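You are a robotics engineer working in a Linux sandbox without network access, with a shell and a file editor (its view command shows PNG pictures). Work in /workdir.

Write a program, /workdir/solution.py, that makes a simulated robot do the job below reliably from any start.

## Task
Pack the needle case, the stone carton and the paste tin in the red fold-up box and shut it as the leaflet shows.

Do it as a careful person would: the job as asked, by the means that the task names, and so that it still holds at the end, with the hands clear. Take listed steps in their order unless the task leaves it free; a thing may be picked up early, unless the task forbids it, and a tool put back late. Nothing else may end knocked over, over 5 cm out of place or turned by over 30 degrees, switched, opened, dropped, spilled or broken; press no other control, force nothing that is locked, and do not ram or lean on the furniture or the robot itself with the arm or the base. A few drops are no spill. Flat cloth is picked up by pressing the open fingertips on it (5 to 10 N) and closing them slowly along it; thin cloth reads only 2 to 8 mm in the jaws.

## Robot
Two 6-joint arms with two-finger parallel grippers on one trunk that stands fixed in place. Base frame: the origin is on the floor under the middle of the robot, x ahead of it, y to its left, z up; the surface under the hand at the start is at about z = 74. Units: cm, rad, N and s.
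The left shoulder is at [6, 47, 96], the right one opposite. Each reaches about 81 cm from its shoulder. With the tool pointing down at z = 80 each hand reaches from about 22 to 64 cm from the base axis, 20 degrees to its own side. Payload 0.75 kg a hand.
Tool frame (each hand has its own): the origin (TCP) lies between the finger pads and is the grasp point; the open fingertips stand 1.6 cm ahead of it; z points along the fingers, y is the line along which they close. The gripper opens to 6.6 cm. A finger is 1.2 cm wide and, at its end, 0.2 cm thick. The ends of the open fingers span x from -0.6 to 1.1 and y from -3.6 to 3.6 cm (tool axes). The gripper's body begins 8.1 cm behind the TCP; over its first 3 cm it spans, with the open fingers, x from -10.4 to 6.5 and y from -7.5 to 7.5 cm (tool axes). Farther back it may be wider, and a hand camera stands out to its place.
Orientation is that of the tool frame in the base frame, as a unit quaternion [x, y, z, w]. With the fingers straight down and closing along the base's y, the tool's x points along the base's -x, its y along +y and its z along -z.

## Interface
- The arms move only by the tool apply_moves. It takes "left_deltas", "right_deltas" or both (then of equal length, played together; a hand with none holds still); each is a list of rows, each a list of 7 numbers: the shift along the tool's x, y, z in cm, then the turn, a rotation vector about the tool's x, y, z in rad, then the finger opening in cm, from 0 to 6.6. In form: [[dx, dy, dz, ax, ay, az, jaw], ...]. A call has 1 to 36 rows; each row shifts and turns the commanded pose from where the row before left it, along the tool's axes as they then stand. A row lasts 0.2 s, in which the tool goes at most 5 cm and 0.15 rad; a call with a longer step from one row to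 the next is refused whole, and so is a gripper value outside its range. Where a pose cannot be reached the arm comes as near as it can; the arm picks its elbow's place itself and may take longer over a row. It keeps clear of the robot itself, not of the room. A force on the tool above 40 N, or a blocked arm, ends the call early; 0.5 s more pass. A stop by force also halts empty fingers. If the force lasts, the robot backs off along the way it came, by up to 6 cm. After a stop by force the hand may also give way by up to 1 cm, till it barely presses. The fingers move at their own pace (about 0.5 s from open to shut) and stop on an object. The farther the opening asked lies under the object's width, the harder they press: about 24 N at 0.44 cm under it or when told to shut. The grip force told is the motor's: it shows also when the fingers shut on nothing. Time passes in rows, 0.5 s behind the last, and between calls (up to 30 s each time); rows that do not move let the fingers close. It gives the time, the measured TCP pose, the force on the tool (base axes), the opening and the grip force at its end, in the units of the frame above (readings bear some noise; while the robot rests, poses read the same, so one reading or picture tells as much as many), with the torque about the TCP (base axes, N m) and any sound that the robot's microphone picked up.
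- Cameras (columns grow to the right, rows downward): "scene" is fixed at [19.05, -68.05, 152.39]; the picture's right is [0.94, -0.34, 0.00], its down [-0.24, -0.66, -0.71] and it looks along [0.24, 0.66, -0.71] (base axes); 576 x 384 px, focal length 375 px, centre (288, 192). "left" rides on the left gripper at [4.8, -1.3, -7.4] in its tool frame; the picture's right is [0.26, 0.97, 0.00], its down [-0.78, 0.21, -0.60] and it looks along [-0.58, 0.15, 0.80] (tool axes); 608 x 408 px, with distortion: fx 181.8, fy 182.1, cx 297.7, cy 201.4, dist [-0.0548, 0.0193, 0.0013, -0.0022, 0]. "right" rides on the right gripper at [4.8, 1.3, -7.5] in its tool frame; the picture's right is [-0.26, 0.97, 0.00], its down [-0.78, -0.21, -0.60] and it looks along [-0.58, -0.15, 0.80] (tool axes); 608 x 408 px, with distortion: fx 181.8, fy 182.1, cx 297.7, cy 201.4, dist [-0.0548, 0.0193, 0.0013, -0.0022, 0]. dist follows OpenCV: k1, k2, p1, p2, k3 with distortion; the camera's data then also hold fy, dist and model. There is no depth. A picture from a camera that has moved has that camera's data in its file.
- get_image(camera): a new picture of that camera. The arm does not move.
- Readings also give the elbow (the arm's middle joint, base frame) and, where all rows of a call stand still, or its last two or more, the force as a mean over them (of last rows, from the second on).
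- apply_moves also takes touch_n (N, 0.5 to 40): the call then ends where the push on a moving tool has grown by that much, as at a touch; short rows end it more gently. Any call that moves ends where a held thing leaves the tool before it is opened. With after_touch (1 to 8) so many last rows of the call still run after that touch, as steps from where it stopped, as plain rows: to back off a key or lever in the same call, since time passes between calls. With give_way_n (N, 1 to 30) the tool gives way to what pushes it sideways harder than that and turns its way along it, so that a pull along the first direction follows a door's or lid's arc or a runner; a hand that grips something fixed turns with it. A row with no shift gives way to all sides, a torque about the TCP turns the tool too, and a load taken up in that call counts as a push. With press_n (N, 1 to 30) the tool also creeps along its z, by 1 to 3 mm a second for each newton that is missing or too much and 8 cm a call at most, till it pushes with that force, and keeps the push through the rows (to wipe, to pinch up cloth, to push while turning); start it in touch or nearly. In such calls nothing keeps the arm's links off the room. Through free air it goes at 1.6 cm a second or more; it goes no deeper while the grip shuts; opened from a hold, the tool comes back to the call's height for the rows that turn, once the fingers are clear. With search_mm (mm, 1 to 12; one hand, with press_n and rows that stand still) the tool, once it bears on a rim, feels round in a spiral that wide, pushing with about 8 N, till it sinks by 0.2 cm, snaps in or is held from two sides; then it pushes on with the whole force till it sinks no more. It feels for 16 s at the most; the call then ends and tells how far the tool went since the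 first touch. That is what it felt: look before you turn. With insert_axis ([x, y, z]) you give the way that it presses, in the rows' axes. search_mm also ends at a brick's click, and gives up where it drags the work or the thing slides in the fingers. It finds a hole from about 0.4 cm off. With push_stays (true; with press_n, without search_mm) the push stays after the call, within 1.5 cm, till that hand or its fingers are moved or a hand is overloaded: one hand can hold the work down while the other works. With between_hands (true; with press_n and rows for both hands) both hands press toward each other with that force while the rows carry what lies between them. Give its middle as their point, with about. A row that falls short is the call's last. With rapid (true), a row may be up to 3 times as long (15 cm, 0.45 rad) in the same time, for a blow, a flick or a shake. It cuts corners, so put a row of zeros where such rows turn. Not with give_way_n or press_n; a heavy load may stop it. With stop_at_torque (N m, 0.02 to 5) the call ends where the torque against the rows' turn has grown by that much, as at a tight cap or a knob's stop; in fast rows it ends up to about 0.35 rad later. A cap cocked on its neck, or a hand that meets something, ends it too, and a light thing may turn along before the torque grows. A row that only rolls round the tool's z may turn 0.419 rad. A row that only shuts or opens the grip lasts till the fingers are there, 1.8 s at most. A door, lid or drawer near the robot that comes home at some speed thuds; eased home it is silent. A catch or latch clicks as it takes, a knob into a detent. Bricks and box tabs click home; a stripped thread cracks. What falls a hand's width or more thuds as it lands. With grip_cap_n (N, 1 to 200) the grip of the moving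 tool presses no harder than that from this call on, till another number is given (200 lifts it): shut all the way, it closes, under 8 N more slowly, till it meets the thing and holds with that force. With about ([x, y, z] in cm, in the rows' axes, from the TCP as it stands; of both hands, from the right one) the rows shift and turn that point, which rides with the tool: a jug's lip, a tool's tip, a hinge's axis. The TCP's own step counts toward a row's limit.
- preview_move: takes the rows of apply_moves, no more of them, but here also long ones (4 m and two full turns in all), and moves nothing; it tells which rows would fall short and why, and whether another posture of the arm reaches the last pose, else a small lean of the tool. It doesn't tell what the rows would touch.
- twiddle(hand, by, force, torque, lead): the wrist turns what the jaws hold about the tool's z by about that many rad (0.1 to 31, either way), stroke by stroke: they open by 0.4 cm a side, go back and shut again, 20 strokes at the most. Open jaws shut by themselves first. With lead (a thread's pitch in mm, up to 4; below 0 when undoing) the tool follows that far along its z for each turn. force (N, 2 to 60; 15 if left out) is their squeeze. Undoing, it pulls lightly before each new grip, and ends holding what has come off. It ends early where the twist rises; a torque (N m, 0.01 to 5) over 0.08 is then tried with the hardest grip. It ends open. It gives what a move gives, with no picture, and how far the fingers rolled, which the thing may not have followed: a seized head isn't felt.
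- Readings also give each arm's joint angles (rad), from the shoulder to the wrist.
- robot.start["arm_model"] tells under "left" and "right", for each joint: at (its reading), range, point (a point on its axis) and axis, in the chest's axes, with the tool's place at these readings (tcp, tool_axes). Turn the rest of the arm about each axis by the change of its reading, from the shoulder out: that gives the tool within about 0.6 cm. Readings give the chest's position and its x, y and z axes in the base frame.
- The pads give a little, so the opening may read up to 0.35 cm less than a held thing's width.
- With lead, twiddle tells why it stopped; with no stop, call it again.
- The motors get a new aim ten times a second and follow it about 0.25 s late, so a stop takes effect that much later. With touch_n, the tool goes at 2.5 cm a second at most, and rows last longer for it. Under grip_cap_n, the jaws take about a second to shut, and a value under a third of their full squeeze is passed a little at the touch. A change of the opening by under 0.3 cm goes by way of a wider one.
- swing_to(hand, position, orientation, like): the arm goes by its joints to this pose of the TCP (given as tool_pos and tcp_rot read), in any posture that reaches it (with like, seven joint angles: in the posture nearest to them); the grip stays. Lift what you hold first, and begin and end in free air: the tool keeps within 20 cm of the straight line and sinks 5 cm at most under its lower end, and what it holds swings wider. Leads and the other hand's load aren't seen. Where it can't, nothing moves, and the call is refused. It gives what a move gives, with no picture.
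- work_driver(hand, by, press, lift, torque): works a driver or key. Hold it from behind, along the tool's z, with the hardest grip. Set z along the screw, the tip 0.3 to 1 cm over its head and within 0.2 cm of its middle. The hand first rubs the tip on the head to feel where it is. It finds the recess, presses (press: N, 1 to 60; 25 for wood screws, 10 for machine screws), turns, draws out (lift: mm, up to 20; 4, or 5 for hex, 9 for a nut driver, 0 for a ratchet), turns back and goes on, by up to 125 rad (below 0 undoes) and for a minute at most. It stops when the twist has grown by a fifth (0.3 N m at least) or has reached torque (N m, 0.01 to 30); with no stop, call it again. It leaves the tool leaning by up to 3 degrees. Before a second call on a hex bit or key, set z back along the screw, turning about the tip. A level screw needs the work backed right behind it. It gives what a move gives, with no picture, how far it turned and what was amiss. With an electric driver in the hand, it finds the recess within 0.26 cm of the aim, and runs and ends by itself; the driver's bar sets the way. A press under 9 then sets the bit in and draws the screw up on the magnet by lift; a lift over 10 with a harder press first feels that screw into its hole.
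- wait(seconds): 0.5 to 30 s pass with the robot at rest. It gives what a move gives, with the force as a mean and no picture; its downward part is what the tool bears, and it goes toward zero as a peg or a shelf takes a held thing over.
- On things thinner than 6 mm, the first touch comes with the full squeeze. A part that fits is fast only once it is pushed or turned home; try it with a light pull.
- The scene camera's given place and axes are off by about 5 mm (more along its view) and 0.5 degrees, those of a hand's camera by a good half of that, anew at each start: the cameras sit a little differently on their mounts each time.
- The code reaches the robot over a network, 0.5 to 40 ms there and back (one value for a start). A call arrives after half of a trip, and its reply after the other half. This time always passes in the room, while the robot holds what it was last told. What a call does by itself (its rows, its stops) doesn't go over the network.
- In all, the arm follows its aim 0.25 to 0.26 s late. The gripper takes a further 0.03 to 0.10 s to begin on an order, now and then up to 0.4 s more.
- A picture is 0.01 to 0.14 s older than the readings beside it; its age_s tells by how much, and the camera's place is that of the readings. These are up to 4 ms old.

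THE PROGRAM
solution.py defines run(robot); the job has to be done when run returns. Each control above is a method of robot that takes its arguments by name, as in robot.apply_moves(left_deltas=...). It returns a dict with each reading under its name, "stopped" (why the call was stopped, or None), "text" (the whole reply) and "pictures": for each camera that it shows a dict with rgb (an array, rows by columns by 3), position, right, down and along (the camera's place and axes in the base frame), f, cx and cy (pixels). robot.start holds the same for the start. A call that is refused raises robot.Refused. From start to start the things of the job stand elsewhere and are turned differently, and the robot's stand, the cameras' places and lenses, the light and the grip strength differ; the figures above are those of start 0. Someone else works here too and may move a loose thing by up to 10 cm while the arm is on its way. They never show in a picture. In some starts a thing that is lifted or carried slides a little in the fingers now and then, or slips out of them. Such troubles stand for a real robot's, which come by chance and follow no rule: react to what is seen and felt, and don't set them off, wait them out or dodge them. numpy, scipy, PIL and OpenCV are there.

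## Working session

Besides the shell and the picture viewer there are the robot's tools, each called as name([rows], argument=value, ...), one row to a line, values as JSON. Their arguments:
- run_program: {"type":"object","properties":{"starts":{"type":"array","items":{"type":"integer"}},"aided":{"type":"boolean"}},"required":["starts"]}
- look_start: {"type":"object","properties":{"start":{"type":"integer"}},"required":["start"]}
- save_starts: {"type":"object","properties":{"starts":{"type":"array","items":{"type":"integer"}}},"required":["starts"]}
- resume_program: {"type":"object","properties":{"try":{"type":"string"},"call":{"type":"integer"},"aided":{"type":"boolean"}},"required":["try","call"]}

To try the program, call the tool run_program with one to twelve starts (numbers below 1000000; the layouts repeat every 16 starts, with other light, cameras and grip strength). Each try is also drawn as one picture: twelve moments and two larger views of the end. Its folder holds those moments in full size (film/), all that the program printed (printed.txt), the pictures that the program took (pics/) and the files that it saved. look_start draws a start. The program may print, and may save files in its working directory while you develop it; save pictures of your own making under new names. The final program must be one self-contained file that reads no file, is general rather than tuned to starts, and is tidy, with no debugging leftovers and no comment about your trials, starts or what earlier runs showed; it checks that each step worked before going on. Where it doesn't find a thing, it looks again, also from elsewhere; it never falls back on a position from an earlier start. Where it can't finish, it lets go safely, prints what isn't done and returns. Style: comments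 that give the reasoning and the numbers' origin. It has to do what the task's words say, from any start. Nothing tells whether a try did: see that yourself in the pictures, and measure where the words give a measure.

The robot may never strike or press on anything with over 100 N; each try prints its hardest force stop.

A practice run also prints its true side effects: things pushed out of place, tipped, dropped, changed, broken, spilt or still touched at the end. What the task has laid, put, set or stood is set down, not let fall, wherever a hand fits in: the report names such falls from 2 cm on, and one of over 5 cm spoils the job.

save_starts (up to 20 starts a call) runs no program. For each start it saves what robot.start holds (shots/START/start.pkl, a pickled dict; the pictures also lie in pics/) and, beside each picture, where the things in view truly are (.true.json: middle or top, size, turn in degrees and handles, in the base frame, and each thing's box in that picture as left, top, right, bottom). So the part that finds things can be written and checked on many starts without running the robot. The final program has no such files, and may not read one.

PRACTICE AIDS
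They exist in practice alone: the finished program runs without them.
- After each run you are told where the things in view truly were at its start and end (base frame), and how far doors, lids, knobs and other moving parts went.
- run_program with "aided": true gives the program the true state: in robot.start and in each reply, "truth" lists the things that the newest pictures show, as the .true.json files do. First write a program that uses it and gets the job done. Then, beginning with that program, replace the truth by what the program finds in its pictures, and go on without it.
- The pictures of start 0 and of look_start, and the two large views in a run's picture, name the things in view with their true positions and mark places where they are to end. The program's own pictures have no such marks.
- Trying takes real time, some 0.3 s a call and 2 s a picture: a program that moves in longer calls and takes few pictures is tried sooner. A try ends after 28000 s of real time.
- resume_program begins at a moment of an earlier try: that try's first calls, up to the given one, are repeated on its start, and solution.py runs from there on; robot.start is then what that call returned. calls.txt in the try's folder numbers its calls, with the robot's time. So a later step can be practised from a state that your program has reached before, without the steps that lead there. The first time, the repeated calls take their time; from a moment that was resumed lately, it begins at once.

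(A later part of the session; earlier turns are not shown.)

```bash
cd /workdir; cat src/7_folds.py
```

```text
# ---------------------------------------------------------------------------------------------------- working card
# Angles, forces and waiting times here are empirical values for this card. Waiting at the widest angle lets a
# crease set, so that it springs back less.

class Stance:
    """A hand at the crease frame C: jaws across the crease, camera toward the shoulder.

    The hand is tilted along the crease by the first of `tilts` with which it reaches all `spots` (x, z).
    """

    def __init__(self, arm, C, spots=(), lean=6, tilts=(0,)):
        self.arm, self.C, self.out, self.lean = arm, C, C[:3, 0], lean
        self.outer = 1 if np.cross(self.out, -UP) @ (arm.kin.shoulder - C[:3, 3]) > 0 else -1
        self.away = np.sign(C[:3, 1] @ (C[:3, 3] - arm.kin.shoulder))
        for self.tilt in tilts:
            if arm.reaches(*(self.at(*spot) for spot in spots)):
                break

    def at(self, x, z, lean=None, jaw=OPEN, finger=1):
        """Pose with the lowest corner of the outer (or inner, -1) finger's pad at (x, z), the hand leaning outward."""
        R = tool_axes(vec(0, self.away * sin(self.tilt), -cos(self.tilt)), AHEAD * self.outer)
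        R = self.C[:3, :3] @ about(LEFT, self.lean if lean is None else lean) @ R
        return with_tip(R, carry(self.C, (x, 0, z)) + UP * TIP_HALF * abs(R[2, 0]), self.outer * finger, jaw)

    def tip(self):
        """Where that corner of the outer finger is by the readings, in the frame C."""
        T = inverse(self.C) @ self.arm.actual
        return carry(T, TIP + vec(0, self.outer * self.arm.width / 2, 0)) - UP * TIP_HALF * abs(T[2, 0])

    def radial(self, angle):
        return self.out * cos(angle) + UP * sin(angle)


def lean_at(arm, point):
    """How far the hand leans out over an edge: enough to keep the inner finger off the card, less if room is scarce."""
    return float(np.interp(min(point[0] - 24, arm.leaflet_x - 2 - point[0]), [0, 1], [4, 6]))


def pressing_pose(arm, point, tilt):
    """Shut fingers on flat card; the hand is tilted back toward its own end and leans off what stands near."""
    away = -LEFT * arm.side
    R = tool_axes(away * tan(tilt) - UP, np.cross(UP, away))
    poses = [with_tip(about(LEFT, lean * np.sign(36 - point[0])) @ R, point + UP * (CARD + TIP_HALF * sin(tilt)))
             for lean in range(20)]
    return next(filter(arm.has_room, poses), poses[0])


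def least_tilt(arm, points, tilt):
    """The least tilt, from the given one on, with which the hand presses at all the points and rises from them."""
    while tilt < 42 and not arm.reaches(*(raised(pressing_pose(arm, p, tilt), h) for p in points for h in (0, 12))):
        tilt += 4
    return tilt


def press(robot, poses, force, against=NO_PUSH):
    """Press down at {arm: pose}; `against` is a sideways force that meets what the other hand will do."""
    for arm in poses:
        arm.jaw = 0.0
    robot.travel({arm: raised(T, 9) for arm, T in poses.items()})
    robot.follow({arm: [raised(T, 1), raised(T, 0.55), raised(T, 0.15), (raised(T, 0.15), 0.0, -UP * force),
                        (raised(T, 0.15), 0.0, against - UP * force)] for arm, T in poses.items()})


def hold_down(robot, arm, point, force=20, against=NO_PUSH, tilt=32):
    """Pin the card to the table. The tilt leaves room for the other hand."""
    press(robot, {arm: pressing_pose(arm, point, least_tilt(arm, [point], tilt))}, force, against)


def drag(robot, box, shift, hands):
    """Slide the box by (x, y, yaw) with a fingertip at each of {arm: y}; the pads grip better than the table."""
    paths, ends = {}, {}
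    for arm, y in hands.items():
        # A hand works best 32 to 45 cm out, so it may press up to 6 cm off the box's middle line.
        aside = np.clip(np.clip(box.at(0, y)[0], 32, 45) - box.at(0, y)[0], -6, 6) * np.sign(box.way(1, 0)[0])
        points = [carry(lying(*box.place + share * shift), (aside, y, 0)) for share in np.linspace(0, 1, 11)]
        tilt, way = least_tilt(arm, points[::5], 10), points[-1] - points[0]
        heading = way / max(np.linalg.norm(way), 0.8)
        paths[arm] = [(raised(pressing_pose(arm, p, tilt), 0.15), 0.0, 5 * heading - 14 * UP) for p in points]
        ends[arm] = way + 0.35 * heading        # the play in the joints, which the readings do not show
    press(robot, {arm: raised(path[0][0], -0.15) for arm, path in paths.items()}, 14)
    ends = np.array([carry(arm.actual, TIP) + way for arm, way in ends.items()])
    robot.follow(paths, speed=5)
    line = unit((ends[0] - ends[1]) * [1, 1, 0])
    for _ in range(3):
        short = (ends - [carry(arm.actual, TIP) for arm in hands]) * [1, 1, 0]
        short -= np.outer((short - short.mean(axis=0)) @ line, line)       # the card between the hands is rigid
        if np.abs(short).max() < 0.25:
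            break
        robot.follow({arm: [pose(position=np.clip(s, -1, 1)) @ arm.goal] for arm, s in zip(hands, short)}, speed=3)
    box.place = box.place + shift
    robot.lift(hands, 10)


def heave(robot, arm, C, reach, angle):
    """Swing flat card about the line C by its edge, `reach` away.

    No finger gets under card that lies flat. But a pad that pushes on the edge, against the hand that holds the
    card down, carries it up by friction.
    """
    spots = [(reach + 1, 0), (reach + 1, 7), (reach * cos(angle), reach * sin(angle) + 3)]
    s = Stance(arm, C, spots, lean_at(arm, carry(C, (reach, 0, 0))), (16, 24, 32, 40))
    arm.jaw, beside = OPEN, s.at(reach + 0.8, 0)
    robot.travel({arm: raised(beside, 8)})
    robot.move(arm, raised(beside, 2.6), raised(beside, 2), raised(beside, 1.5))
    dev.tip(s, "above")  # dev
    x = reach + 0.8 + 0.8 * (reach + 0.8 - s.tip()[0])     # moves end up to 0.5 cm off
    robot.move(arm, s.at(x, 1.3), s.at(x, 0.8), s.at(x, 0.1), (s.at(x, 0), OPEN, -5 * UP), speed=3)
    dev.tip(s, "low")  # dev
    dev.visual(s)  # dev
    # The jaws move more finely than the arm, so they bring the pad along the table to the edge.
    floor, jaw = s.tip()[2], float(np.clip(OPEN - 2 * (s.tip()[0] - reach + 0.4), 3.2, 5.6))
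    robot.move(arm, *[(s.at(x - (OPEN - w) / 2, floor, jaw=w), w, -4 * UP) for w in np.linspace(OPEN, jaw, 4)[1:]])
    dev.tip(s, "edge")  # dev
    # The fingertip has to stay on the table till the push is full, for the pad overlaps the edge by 0.2 cm at best.
    T = s.at(reach, floor, jaw=jaw)
    robot.move(arm, (T, jaw, -5 * s.out - 5 * UP), (T, jaw, -12 * s.out - 8 * UP), speed=3)
    dev.tip(s, "down")  # dev
    dev.visual(s)  # dev

    def at(a):
        return s.at(reach * cos(a), reach * sin(a) + floor, jaw=jaw)

    arc = [(at(a), jaw, min(1.5, a / 8) * s.radial(a + 90) - np.interp(a, [0, 20], [12, 15]) * s.radial(a))
           for a in np.linspace(0, angle, 13)]
    robot.move(arm, *arc, speed=7)
    robot.wait(2)
    dev.tip(s, "top", snap=True)  # dev
    T = at(0.45 * angle)
    robot.move(arm, *[(A, jaw, force / 2) for A, _, force in arc[-2:5:-1]], (T, jaw, NO_PUSH), (T, OPEN), raised(T, 3))


def on_panel(angle, r):
    """The point (x, z) of a panel's outside that is r from its crease, in the crease's frame."""
    return r * cos(angle) + CARD / 2 * sin(angle), r * sin(angle) + CARD / 2 * (1 - cos(angle))


def sweep_side(robot, arm, C, first, final=158):
    """Fold a side that already stands `first` degrees off the table over to `final`, and press it there."""
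    x, z = on_panel(first, SIDE)
    spots = [(SIDE + 1, 0), (0, SIDE), (SIDE * cos(final), 2)]
    s = Stance(arm, C, spots, lean_at(arm, carry(C, (x, 0, 0))), (30, 38))
    depth = min(z - 0.15, 1.2)      # how far down the pad reaches past the edge
    arm.jaw = OPEN
    robot.travel({arm: s.at(x + 0.8, 8)})
    robot.move(arm, s.at(x + 0.8, z - depth + 1.3))
    T = s.at(x, z - depth)
    robot.move(arm, s.at(x + 0.7, z - depth), T, (T, OPEN, -5.4 * s.out), speed=3)
    dev.tip(s, "edge")  # dev
    way = []
    for a in np.linspace(first, final, 22)[1:]:
        # Up to square the edge rides on the pad, held by friction; beyond it the fingertip bears on the panel.
        d, (x, z) = np.interp(a, [45, 85], [depth, 1.2]), on_panel(a, SIDE)
        x, z = (x - d * sin(s.lean), z - d) if a < 85 else (x - d * cos(a), z - d * sin(a))
        push = 5 * s.radial(a + 90) - np.interp(a, [30, 70], [7.2, 0]) * s.radial(a)
        push *= np.interp(a, [first, first + 12, 120, 150], [0.7, 1, 1, 1.6])
        jaw = float(np.interp(a, [50, 100], [OPEN, 3.2]))       # keeps the inner finger off the other hand
        way.append((s.at(x, z, jaw=jaw), jaw, push))
    robot.move(arm, *way, speed=5)
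    robot.wait(10)
    dev.tip(s, "over", snap=True)  # dev
    robot.move(arm, *[(T, jaw, NO_PUSH) for T, jaw, _ in way[:9:-2]], (s.at(2.5, 7), OPEN), s.at(2.5, 9))


def twist_ear(robot, arm, box, name, final, seconds):
    """Straddle an ear from above and twist it in about its upright crease."""
    s, end, side = (1 if name.endswith("+") else -1), (-1 if name.startswith("front") else 1), "side" + name[-1]

    def at(angle, tilt, sense):
        # The wrist's range does not allow the hand to line up with an ear that is bent outward.
        T, lined_up = (box.panel(name, {side: 90, name: a}) for a in (angle, max(angle, 0)))
        edge, inward = carry(T, (13.8 * s, end * (EAR_Y + 3.3), CARD / 2)), lined_up[:3, 2]
        # Tilt toward the shoulder gains reach, but across the ear it would bend the side wall at first.
        home = unit((arm.kin.shoulder - edge) * [1, 1, 0])
        home -= inward * max(home @ inward, -np.interp(angle, [40, 80], [0, 0.7]))
        R = tool_axes(-s * T[:3, 0] - home * tan(tilt), sense * inward)
        return with_tip(R, edge + R[:, 2] * 1.5)

    # Of the two ways round, the one with the long bracket pointing away from the other hand is tried first.
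    senses = sorted((1, -1), key=lambda sense: at(70, 0, sense)[:3, 0] @ box.way(0, end))
    choices = [(tilt, sense) for tilt in (0, 8, 14, 20, 26) for sense in senses]
    how = next((how for how in choices if arm.reaches(
        raised(at(box.angles[name], *how), 5), *(at(a, *how) for a in np.linspace(box.angles[name], final, 16)))), None)
    if not how:
        raise Stuck(f"the {arm.name} hand does not reach the {name[:-1]}")
    arm.jaw = 5.5
    robot.travel({arm: raised(at(box.angles[name], *how), 5)})
    look(robot, box, [arm], {side: box.angles[side], name: box.angles[name]})
    first, rest = box.angles[name], 0.56 * final
    T = at(first, *how)
    # The jaws stay wider than the card, so that it can slide in them; the fingers are 2 cm wide where they meet it.
    way = [(at(a, *how), (0.45 if a < 45 else 0.85) + 2 * tan(max(-a, 0))) for a in np.linspace(first, final, 15)]
    robot.move(arm, raised(T, 3), T, way[0], T, T, *way, speed=7)
    robot.wait(seconds)
    dev.snap(name, arm)  # dev
    T = at(rest, *how)
    robot.move(arm, *[at(a, *how) for a in np.linspace(final, rest, 6)], (T, 2.5), raised(T, 5))
    box.angles[name] = rest


def squeeze_ear(robot, arm, box, name):
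    """With one finger outside the side wall, push the ear on with the other and press it to the wall."""
    s, end, side = (1 if name.endswith("+") else -1), (-1 if name.startswith("front") else 1), "side" + name[-1]
    wall, away = box.panel(side, {side: 90}), box.way(0, -end)
    R = tool_axes(away * tan(16) - s * wall[:3, 0], np.cross(UP, away))

    def at(y, jaw, clear=CARD / 2, up=0.0):
        return raised(with_tip(R, carry(wall, (11.5 * s, end * (EAR_Y + y), jaw / 2 - clear))), up), jaw

    arm.jaw = 5.3
    robot.travel({arm: at(5, 5.3, 1.4, 5)[0]})
    robot.move(arm, at(5, 5.3, 1.4), at(-3, 5.3, 1.4), *[at(-3, jaw) for jaw in np.linspace(4, 2, 4)], speed=7)
    robot.wait(8)
    dev.snap(name, arm)  # dev
    robot.move(arm, at(-3, 4.0), at(-3, 5.3, 1.4), at(1, 5.3, 1.4), at(1, 5.3, 1.4, 5.5))
    box.angles[name] = 92


def nudge_side(robot, arm, box, name):
    """Push a side wall that has sagged a little past square."""
    s = Stance(arm, box.crease(name, -5), [(3, 3.5), (2.2, 9)], 0, (0, 10, 20, 30))
    above, beside, pushed = (s.at(x, z, jaw=4.5) for x, z in ((2.2, 9), (2.2, 3.6), (-0.1, 3.6)))
    arm.jaw = 4.5
    robot.travel({arm: above})
    robot.move(arm, beside, pushed, pushed, pushed, beside, above, speed=7)
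    box.angles[name] = 85


def check_pinch(arm, panel):
    """Shut on this card, the jaws read about 0.2 cm."""
    if arm.width < 0.08:
        raise Stuck(f"the {arm.name} hand missed the {panel}")


class Hem:
    """A hand that holds the free end of a row of panels. A shape gives the angles of the row's creases."""
    DEPTH = 2.0     # how far the fingers reach in over the edge

    def __init__(self, arm, box, row):
        self.arm, self.box, self.row = arm, box, row
        self.stance = Stance(arm, box.crease(row[0]))

    def at(self, shape, jaw=None, back=0.0):
        """Pose and opening with the edge on the outer finger's pad."""
        T = inverse(self.stance.C) @ self.box.panel(self.row[-1], dict(zip(self.row, shape)))
        x, _, z = carry(T, ROW_ENDS[self.row])
        # Near the table the hand cannot lie as flat as the card, and the jaws stay open by what that takes.
        slope = max(np.interp(z, [2, 10], [45, 25]), sum(shape))
        if jaw is None:
            jaw = CARD + self.DEPTH * tan(slope - sum(shape)) if slope > sum(shape) + 3 else 0.0
        x, z = x - self.DEPTH * cos(slope), max(z - self.DEPTH * sin(slope), 0.2)
        return self.stance.at(x + back, z, 90 - slope, max(jaw, CARD)), jaw

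    def way(self, *stops, push=NO_PUSH):
        steps = between(stops, 8)
        return [(*self.at(shape), push * (k + 1) / len(steps)) for k, shape in enumerate(steps)]

    def shape(self):
        return [self.box.angles[name] for name in self.row]

    def scoop(self, robot):
        """Get the outer finger under an edge that stands 2 cm or more off the table, and close in on it."""
        arm, now = self.arm, self.shape()
        T, arm.jaw = self.at(now, 3.2, 2.8)
        robot.travel({arm: raised(T, 6)})
        robot.move(arm, raised(T, 1), speed=6)
        robot.move(arm, T, self.at(now, 3.2), self.at(now, 2.3), self.at(now), speed=3)

    def release(self, robot, shape):
        T, _ = self.at(shape)
        robot.move(self.arm, (T, 0.0, NO_PUSH), (T, 3.5), T, backed(T, 4))
        self.box.angles.update(zip(self.row, shape))


def take_front(robot, hem, shape, holder, box, near):
    """Pinch the inner wall's edge while the other hand lifts that end of the tray by a side wall."""
    arm, C = hem.arm, box.crease("back")
    wall, away = box.panel("side" + SIGN[near], box.angles), box.way(0, -1)
    across = wall[:3, 2] * np.sign(wall[:3, 2] @ np.cross(UP, away))
    down = with_tip(tool_axes(away * tan(30) - near * wall[:3, 0], across), carry(wall, (11.7 * near, -6, CARD / 2)))
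    # Each degree about the back wall's foot lifts the edge by 0.48 cm. The open fingers span 2 to 7 cm.
    up = C @ pose(about(LEFT, max(6 - box.end_height(FRONT_ROW), 0) / 0.48)) @ inverse(C) @ down
    ready, T = (hem.at(shape, back=back)[0] for back in (2.2, 0.6))
    arm.jaw, holder.jaw = OPEN, 3.0
    robot.travel({arm: raised(ready, 3), holder: backed(down, 7)})
    robot.follow({arm: [ready] * 6, holder: [down, (down, 0.0), down, down, down, up]}, speed=5)
    dev.snap("tilted", arm)  # dev
    robot.move(arm, T, (T, 0.0), T, T, T, speed=4)
    dev.snap("pinched", arm)  # dev
    robot.follow({arm: [hem.at(shape)], holder: [down]}, speed=4)
    robot.move(holder, (down, 3.0), down, down, backed(down, 7), speed=6)
    check_pinch(arm, "inner wall")


def curl_front(robot, arm, holder, box, near):
    """Take the inner wall's edge and break the creases of the front in."""
    # Pulled taut, the row bends at the front wall's foot; rolled toward the hand, it bends at the inner wall's.
    gripped, pulled, eased, curled, rest = (22, 10, 10), (52, 13, 16), (22, 14, 28), (20, 12, 110), (25, 5, 65)
    hem = Hem(arm, box, FRONT_ROW)
    take_front(robot, hem, gripped, holder, box, near)
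    hold_down(robot, holder, box.at(0, 3), tilt=34)
    dev.snap("taken", arm)  # dev
    robot.move(arm, *hem.way(gripped, pulled, push=5 * hem.stance.radial(140)), speed=5)
    robot.wait(3)
    dev.snap("pulled", arm)  # dev
    robot.move(arm, *hem.way(pulled, eased), speed=5)
    robot.lift([holder], 9)
    robot.travel({holder: holder.parked()})
    robot.move(arm, *hem.way(eased, curled), speed=7)
    robot.wait(8)
    dev.snap("curled", arm)  # dev
    robot.move(arm, *hem.way(curled, rest), speed=7)
    hem.release(robot, rest)


def roll_front(robot, arm, holder, box, near):
    """Push the front wall up with the outer finger, bring the inner one down on the inner wall and squeeze."""
    s, first = Stance(arm, box.crease("front", -5 * near)), box.angles["front"]
    x, z = on_panel(first, 4.9)
    arm.jaw = OPEN
    robot.travel({arm: s.at(x + 2.5, z + 7, 25)})
    robot.move(arm, s.at(x + 1.5, 0.8, 30), speed=6)
    way = []
    for a, lean in zip(np.linspace(first, 88, 12), np.linspace(30, 60, 12)):
        x, z = on_panel(a, 4.9)
        x, z = (x - 1.2 * sin(lean), z - 1.2 * cos(lean)) if a + lean < 90 else on_panel(a, 3.8)
        way.append((s.at(x, max(z, 0.5), lean), OPEN, 4 * s.radial(a + 90)))
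    robot.move(arm, *way, speed=5)
    dev.tip(s, "up", snap=True)  # dev
    # The hand rights itself about the outer fingertip, and the inner finger folds the inner wall over the ears. Its
    # tip keeps 1 cm within that wall's edge: only a push on the face levers the narrow top strip over as well.
    robot.move(arm, *[(s.at(0.25, z, lean, jaw), jaw, -3 * s.out - down * UP) for lean, jaw, z, down in (
        (56, 5.8, 4, 0), (52, 5.2, 4, 0), (47, 4.7, 4, 0), (42, 4.3, 4, 0), (33, 3.8, 4, 0), (25, 3.3, 3.9, 2),
        (12, 2.9, 3.6, 8), (3, 2.6, 3.4, 14))], speed=4)
    dev.tip(s, "over", snap=True)  # dev
    # The fingertips have to be low, near the tabs, and squeezing wedges the hand up. So it keeps pressing down and
    # shuts only as far as it has got down.
    for _ in range(6):
        z = s.tip()[2]
        jaw = max(1.0, min(arm.width - 0.8, np.interp(z, [1.8, 2.6, 3.3], [1, 2, 3])))
        T = s.at(0.2, max(z - 0.2, 1.6), 0, arm.width)
        robot.move(arm, (T, arm.jaw, -14 * UP), (T, jaw, -16 * UP), *[T] * 5, speed=4, go_on=False)
        dev.tip(s, "squeeze", snap=True)  # dev
        if arm.width < 1.5:
            break
    T = s.at(0.2, s.tip()[2], 0, 1.05)
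    robot.move(arm, (T, 1.1, -2 * UP))
    dev.tip(s, "home", snap=True)  # dev
    # The tabs drop into their slots once the other hand presses the ridge flat while the jaws work the wall.
    robot.lift([holder], 7)
    R = about(LEFT, -15) @ pressing_pose(holder, box.at(0, 0), 25)[:3, :3]
    robot.clicked = False
    for inward in (0.05, -0.2, 0.35):
        middle = carry(inverse(box.frame) @ arm.actual, TIP)[1]
        B = pose(R, box.at(6 * near, middle + inward, 4.9) - R @ (TIP + AHEAD * TIP_HALF))
        robot.move(holder, raised(B, 2.5))
        robot.move(holder, raised(B, 0.8), B, (B, 0.0, -16 * UP), B, B, speed=4)
        for jaw in (0.0, 1.3, 0.0, 1.5):
            if not robot.clicked:
                robot.move(arm, (T, jaw), *[T] * 5)
                dev.tip(s, "jaw %g" % jaw, snap=True)  # dev
        if robot.clicked:
            robot.follow({arm: [(T, 1.5)] * 6, holder: [(B, 0.0, -22 * UP)] * 6})
            break
        robot.lift([holder], 2.5)
    robot.lift([holder], 6)
    robot.move(arm, (T, 3.0 if robot.clicked else OPEN, NO_PUSH), T, T, raised(T, 8))
    if robot.clicked:
        dev.snap("clicked", arm)  # dev
        # The tabs click a little before they are fully home.
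        robot.travel({holder: holder.parked()})
        hold_down(robot, arm, box.at(0, -EAR_Y, WALL), 26, tilt=0)
        robot.wait(3)
        dev.snap("pressed", arm)  # dev
        robot.lift([arm], 7)


def tip_tray(robot, arm, box, angle):
    """Swing the empty tray up about the back wall's foot with a pad on the front wall, as in `heave`."""
    s, reach, height = Stance(arm, box.crease("back", inward=True)), 2 * WALL_Y + CARD / 2, 1.5

    def at(a, off=0.0):
        return s.at((reach + off) * cos(a) - height * sin(a), (reach + off) * sin(a) + height * cos(a), 12)

    arm.jaw = OPEN
    robot.travel({arm: raised(at(0, 1.5), 7)})
    arc = [(at(a), OPEN, min(1.5, a / 8) * s.radial(a + 90) - 8 * s.radial(a)) for a in np.linspace(0, angle, 9)]
    robot.move(arm, at(0, 1.5), at(0), *arc, speed=7)
    robot.wait(2)
    dev.tip(s, "top", snap=True); dev.snap("top", None)  # dev
    T = at(angle / 4, 1.5)
    robot.move(arm, *[(A, OPEN, force / 2) for A, _, force in arc[-2:1:-1]], (T, OPEN, NO_PUSH), raised(T, 7))


def grip_front(robot, arm, box):
    """Hold the box down by its finished front wall, which is 1 cm thick."""
    T = Stance(arm, box.crease("front")).at(CARD / 2, 3.0, 0, 1.05)
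    arm.jaw = 3.2
    robot.travel({arm: raised(T, 6)})
    robot.move(arm, T, (T, 0.0), T, T, (T, 0.0, -20 * UP))


def raise_back(robot, arm, box):
    """Take the flap's raised edge and swing the whole row up about the back wall's foot."""
    hem = Hem(arm, box, BACK_ROW)
    hem.scoop(robot)
    dev.snap("taken", arm)  # dev
    # Kept taut, the row bends at its foot.
    now, square, rest = hem.shape(), (84, 6, -6), (32, 4, 0)
    robot.move(arm, *hem.way(now, (30, 8, 0), square, push=2 * UP), speed=9)
    robot.wait(3)
    dev.snap("lifted", None)  # dev
    robot.move(arm, *hem.way(square, rest), speed=9)
    hem.release(robot, rest)


def twist_wing(robot, arm, box, s):
    """Pinch a wing's rear corner and roll it over the lid."""
    name, final, rest = "wing" + SIGN[s], 153, 88

    def at(angle):
        # Slanting the hand keeps its inner finger off the lid; done earlier, it would straighten the wrist.
        T, slant = box.panel(name, {**box.angles, name: angle}), np.interp(angle, [0, 55, 120], [8, 12, 28])
        R = tool_axes(-T[:3, 1] * cos(slant) - s * T[:3, 0] * sin(slant), s * T[:3, 2])
        return with_tip(R, carry(T, (s * (WING_X + 3.3), 26.2, CARD / 2)))

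    first = box.angles[name]
    T, arm.jaw = at(first), 3.0
    robot.travel({arm: backed(T, 6)})
    robot.move(arm, T, (T, 0.0), T, T, T, speed=6)
    check_pinch(arm, "wing")
    robot.move(arm, *map(at, np.linspace(first, final, 16)), speed=6)
    dev.say("   ", arm.width, gap(arm.goal, arm.actual)); dev.snap(name, arm)  # dev
    robot.wait(10)
    dev.snap(name, None)  # dev
    T = at(rest)
    robot.move(arm, *map(at, np.linspace(final, rest, 6)), (T, 2.0), T, backed(T, 6))
    box.angles[name] = rest


def fold_flap(robot, arm, box):
    """Take the flap, which now stands free in the air, and curl it over."""
    hem = Hem(arm, box, BACK_ROW)
    back, lid, flap = hem.shape()
    now, rest = (back - 2, lid, max(35 - back - lid, flap)), (30, 3, 66)
    T, arm.jaw = hem.at(now)[0], OPEN
    robot.travel({arm: backed(T, 6)})
    robot.move(arm, T, (T, 0.0), T, T, T)
    check_pinch(arm, "flap")
    robot.move(arm, *hem.way(now, (20, 12, 30), (14, 8, 115)), speed=9)
    robot.wait(3)
    dev.snap("curled", arm)  # dev
    robot.move(arm, *hem.way((14, 8, 115), rest), speed=9)
    hem.release(robot, rest)


def shut_lid(robot, fore_arm, aft_arm, box):
    """One hand brings the lid over and holds the rear corner; the other steers the flap in behind the front wall."""
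    fore, rear = Stance(fore_arm, box.crease("front")), Stance(aft_arm, box.crease("back"))

    def under_lid(back, lid, r, lean, jaw, off=0.3):
        """The inner finger on the lid's outside, r from its crease."""
        x = WALL * cos(back) + r * cos(back + lid) + off * sin(back + lid)
        z = WALL * sin(back) + r * sin(back + lid) - off * cos(back + lid) + CARD / 2
        return rear.at(x, z, lean, jaw, -1), jaw

    def on_lid(gape, lean, jaw, r=14.1):
        """The other hand's inner finger on top of the lid, which gapes by that angle."""
        return fore.at(r * cos(gape) - 2 * WALL_Y, HEIGHT + r * sin(gape), lean, jaw, -1), jaw

    # A fingertip before the front wall keeps the box from sliding while the lid is pushed up from behind.
    fore_arm.jaw = aft_arm.jaw = 0.0
    back, lid = box.angles["back"], box.angles["lid"]
    T, _ = under_lid(back - 4, lid, 13.3, 68, 0.0, 1.0)
    robot.travel({fore_arm: fore.at(2.5, 9, 50, 0), aft_arm: backed(T, 8)})
    robot.follow({fore_arm: [fore.at(2.5, 3.5, 50, 0), fore.at(0.45, 3, 50, 0)], aft_arm: [backed(T, 4), T]})
    stops = [(50, 10, 13, 68, 0), (62, 28, 11, 66, 1), (72, 38, 7.5, 65, 5.5), (80, 40, 5.8, 65, OPEN)]
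    stops = [(back, lid, 13.3, 68, 0)] + [stop for stop in stops[:-1] if stop[0] > back] + stops[-1:]
    robot.move(aft_arm, *[under_lid(*stop) for stop in between(stops, 4)])
    dev.snap("raised", None)  # dev
    # With the outer fingertip on the back wall the hand tips forward, and the inner finger takes the lid down.
    robot.move(aft_arm, (rear.at(0.1, 3.8, 65), OPEN, -2.5 * rear.out), speed=4)
    robot.move(aft_arm, *[rear.at(0.1, 3.8, lean) for lean in np.linspace(60, 33, 6)], speed=5)
    dev.tip(rear, "low", snap=fore_arm)  # dev
    # The flap rests at about 65 degrees and would miss the box: the outer finger holds it in as the lid goes down.
    robot.move(fore_arm, fore.at(5, 5, 50, 0), (fore.at(5, 14, 35, 0), 6.2), on_lid(44, 15, 6.2), speed=9)
    robot.move(fore_arm, on_lid(32, 15, 6.2), on_lid(25, 15, 6.2), on_lid(19, 16, 6.2), speed=5)
    dev.snap("at flap", fore_arm)  # dev
    stops = [(19, 16, 6.2), (19, 20, 4.7), (19, 31, 3.4), (18, 45, 2.6)]
    robot.move(fore_arm, *[on_lid(*stop) for stop in between(stops, 4)], speed=4)
    dev.snap("pushed", fore_arm)  # dev
    robot.move(fore_arm, on_lid(14, 45, 2.6), on_lid(10.5, 44, 2.6), speed=3)
    dev.snap("entered", fore_arm)  # dev
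    robot.move(aft_arm, rear.at(0.15, 3.8, 24), (rear.at(0.15, 3.7, 14), OPEN, -3 * UP - 1.5 * rear.out), speed=5)
    # Nothing stops the lid when it is level, so it is pressed down by position.
    T = on_lid(0, 40, 0.0, 14.0)[0]
    robot.move(fore_arm, backed(fore_arm.goal, 3), on_lid(20, 40, 0.0, 13.5), raised(T, 1.5), raised(T, 0.3), speed=5)
    robot.lower_to(fore_arm, T, 0.3)
    dev.tip(fore, "shut", snap=True)  # dev
    T = aft_arm.goal
    robot.move(aft_arm, (T, OPEN, -5 * rear.out), T, T, (T, OPEN, NO_PUSH), backed(T, 2), backed(T, 10))
    robot.lift([fore_arm], 10)
```

```bash
cd /workdir; grep -n -B14 -A14 "stopped in row" runs/086_start10/log.txt | cut -c1-420; sed -n '55,64p' runs/086_start10/calls.txt | cut -c1-300
```

```text
22- [-0.52 -0.02 -0.15 -0.53  1.39  0.98  0.32 -0.08 -0.43 -0.02 -0.32 -0.07]] 0.6679114766673971
23-   blank [ 37.   4. 160.] 0.72760165
24-   foot 64.5
25-  ITEM #45 needle [ 60.2  32.7 169.5] 0.33 err 1.0 -0.9 -0 z 0.9 tilt 0
26-  ITEM #45 stone  [ 46.9 -48.2  77.2] 0.11 err -0.4 -0.2 -1 z 1.0 tilt 0
27-  ITEM #45 paste  [30.4 31.9  5.4] 0.09 err 0.7 -0.3 0 z 1.0 tilt 0
28-CHECKPOINT 1 call 45
29-STAGE 1 make room #45 t=79 real 90
30-  ITEM #47 paste  [30.5 31.8  5.2] 0.06 err 0.8 -0.4 0 z 1.0 tilt 0
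31-  ITEM #49 paste  [30.5 31.8 -2.7] 0.11 err 0.8 -0.4 0 z 1.0 tilt 0
32-   held (array([30.05, 39.23, 10.47]), (5.4, 5.4, 2.0), np.float64(0.118741095572672)) [ 30.  39. 360.] 0.11395215304361273
33-  ITEM #56 paste  [29.8 39.2 -0.2] 0.05 err 0.9 -0.3 0 z 1.0 tilt 0
34-CHECKPOINT 2 call 56
35-STAGE 2 fold up the sides #56 t=92 real 104
36:   [59 t=101] ['stopped in row 12 (right hand): the force on the tool passed its limit at 40 N (the readings are from after the stop); the command']
37-  LOOK #65 t=107 votes 27/244 at [ 40.    7.1 178.6] err -0.0 -0.2 16 | 
38-  LOOK #66 t=107 votes 419/14 at [ 40.3   6.9 162.4] err 0.3 -0.4 -1 | 
39-  LOOK #75 t=120 votes 263/15 at [ 41.8   6.9 175. ] err 0.3 -0.5 -1 | 
40-  LOOK #83 t=131 votes 257/15 at [ 41.6   6.9 177.9] err 0.4 -0.5 -1 | 
41-    . above [24.2   0.29  1.4 ] w 6.6 F [-4.  1.  3.] tilt 40
42-    . low [23.83  0.12  0.04] w 6.56 F [ 9. -4. 12.] tilt 40
43-    . edge [23.03  0.54  0.02] w 4.36 F [1. 1. 2.] tilt 40
44-    . down [23.02  0.55  0.06] w 4.48 F [ 8.  2. 15.] tilt 40
45-    . top [14.01  0.18 14.1 ] w 4.32 F [ 9. -5. -2.] tilt 40
46-  LOOK #96 t=160 votes 271/24 at [ 41.7   7.2 178.4] err 0.3 -0.5 -1 | s+ 7(8)
47-  LOOK #104 t=173 votes 286/10 at [ 40.6   6.8 179. ] err 0.3 -0.5 -1 | 
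48-    . above [24.01  0.22  1.06] w 6.6 F [-0. -0.  2.] tilt 16
49-    . low [24.05  0.15 -0.06] w 6.56 F [-2. -6. 17.] tilt 16
50-    . edge [23.18 -0.05  0.05] w 4.0 F [ 4.  5. 14.] tilt 16
--
72-STAGE 4 crease the front wall #192 t=423 real 508
73-  LOOK #199 t=436 votes 200/21 at [ 38.5   8.8 180.1] err 0.4 -0.4 -1 | 
74-  LOOK #202 t=439 votes 342/2 at [ 38.5   8.8 180. ] err 0.4 -0.4 -1 | 
75-  LOOK #221 t=494 votes 297/1 at [ 38.6   8.9 180.4] err 0.4 -0.4 -1 | front 21(22) inner 66(68)
76-CHECKPOINT 5 call 221
77-STAGE 5 lock the front wall #221 t=494 real 599
78-  LOOK #229 t=507 votes 209/26 at [ 38.6   3.  180.4] err 0.4 -0.5 -1 | 
79-  LOOK #238 t=528 votes 101/1 at [ 38.3   3.  180. ] err 0.3 -0.4 -1 | s+ 88(88) s- 88(88)
80-    . up [0.59 0.04 3.73] w 6.56 F [ 3. -2.  4.] tilt 0
81-     snap up #242 front=81 fe+=88 s+=84 fe-=88 s-=81
82-    . over [0.41 0.75 2.81] w 3.4 F [-9. -2. 13.] tilt 0
83-     snap over #244 top=15 front=90 inner=119 s-=84 be+=90
84-    . squeeze [0.27 0.78 1.48] w 2.32 F [ 7. 10. 22.] tilt 0
85-     snap squeeze #246 top=37 inner=122 s+=87 s-=87 be+=88
86:   [247 t=544] ['stopped in row 2 (left hand): the held thing left the tool; the commanded pose is now the measured one']
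87-    . squeeze [0.5  1.19 0.39] w 2.44 F [-3.  0.  0.] tilt 0
88-     snap squeeze #249 top=33 inner=125 fe-=90
89-    . squeeze [0.24 1.04 0.33] w 1.4 F [ 0.  3. 21.] tilt 0
90-     snap squeeze #251 top=50 inner=122
91-    . home [-0.01  0.55  0.2 ] w 1.2 F [-6. -2. -3.] tilt 0
92-     snap home #253 top=54
93:   [255 t=556] ['stopped in row 9 (left hand): the held thing left the tool; the commanded pose is now the measured one']
94-    . jaw 0 [ 0.32 -0.14  0.27] w 0.84 F [ 2. -1. 13.] tilt 0
95-     snap jaw 0 #260 top=73 inner=107
96-   [261 t=565] ['heard: click, click']
97-    . jaw 1.3 [ 0.49 -0.08  0.27] w 1.36 F [ 0. -2. 10.] tilt 0
98-     snap jaw 1.3 #262 top=82 inner=98 s+=89 s-=89
99-     snap clicked #266 top=88 inner=91
100-     snap pressed #273 
101-  LOOK #277 t=594 votes 304/1 at [ 39.    2.5 178.5] err 0.3 -0.4 -1 | be+ 92(88)
102-CHECKPOINT 6 call 277
103-END #277 t=594 real 735
55 91.8 s apply_moves
56 91.8 s get_image
57 95.6 s apply_moves
58 98.5 s apply_moves
59 101.3 s apply_moves
60 102.4 s apply_moves
61 103.5 s apply_moves
62 104.4 s apply_moves
63 106.7 s apply_moves
64 106.7 s get_image
```

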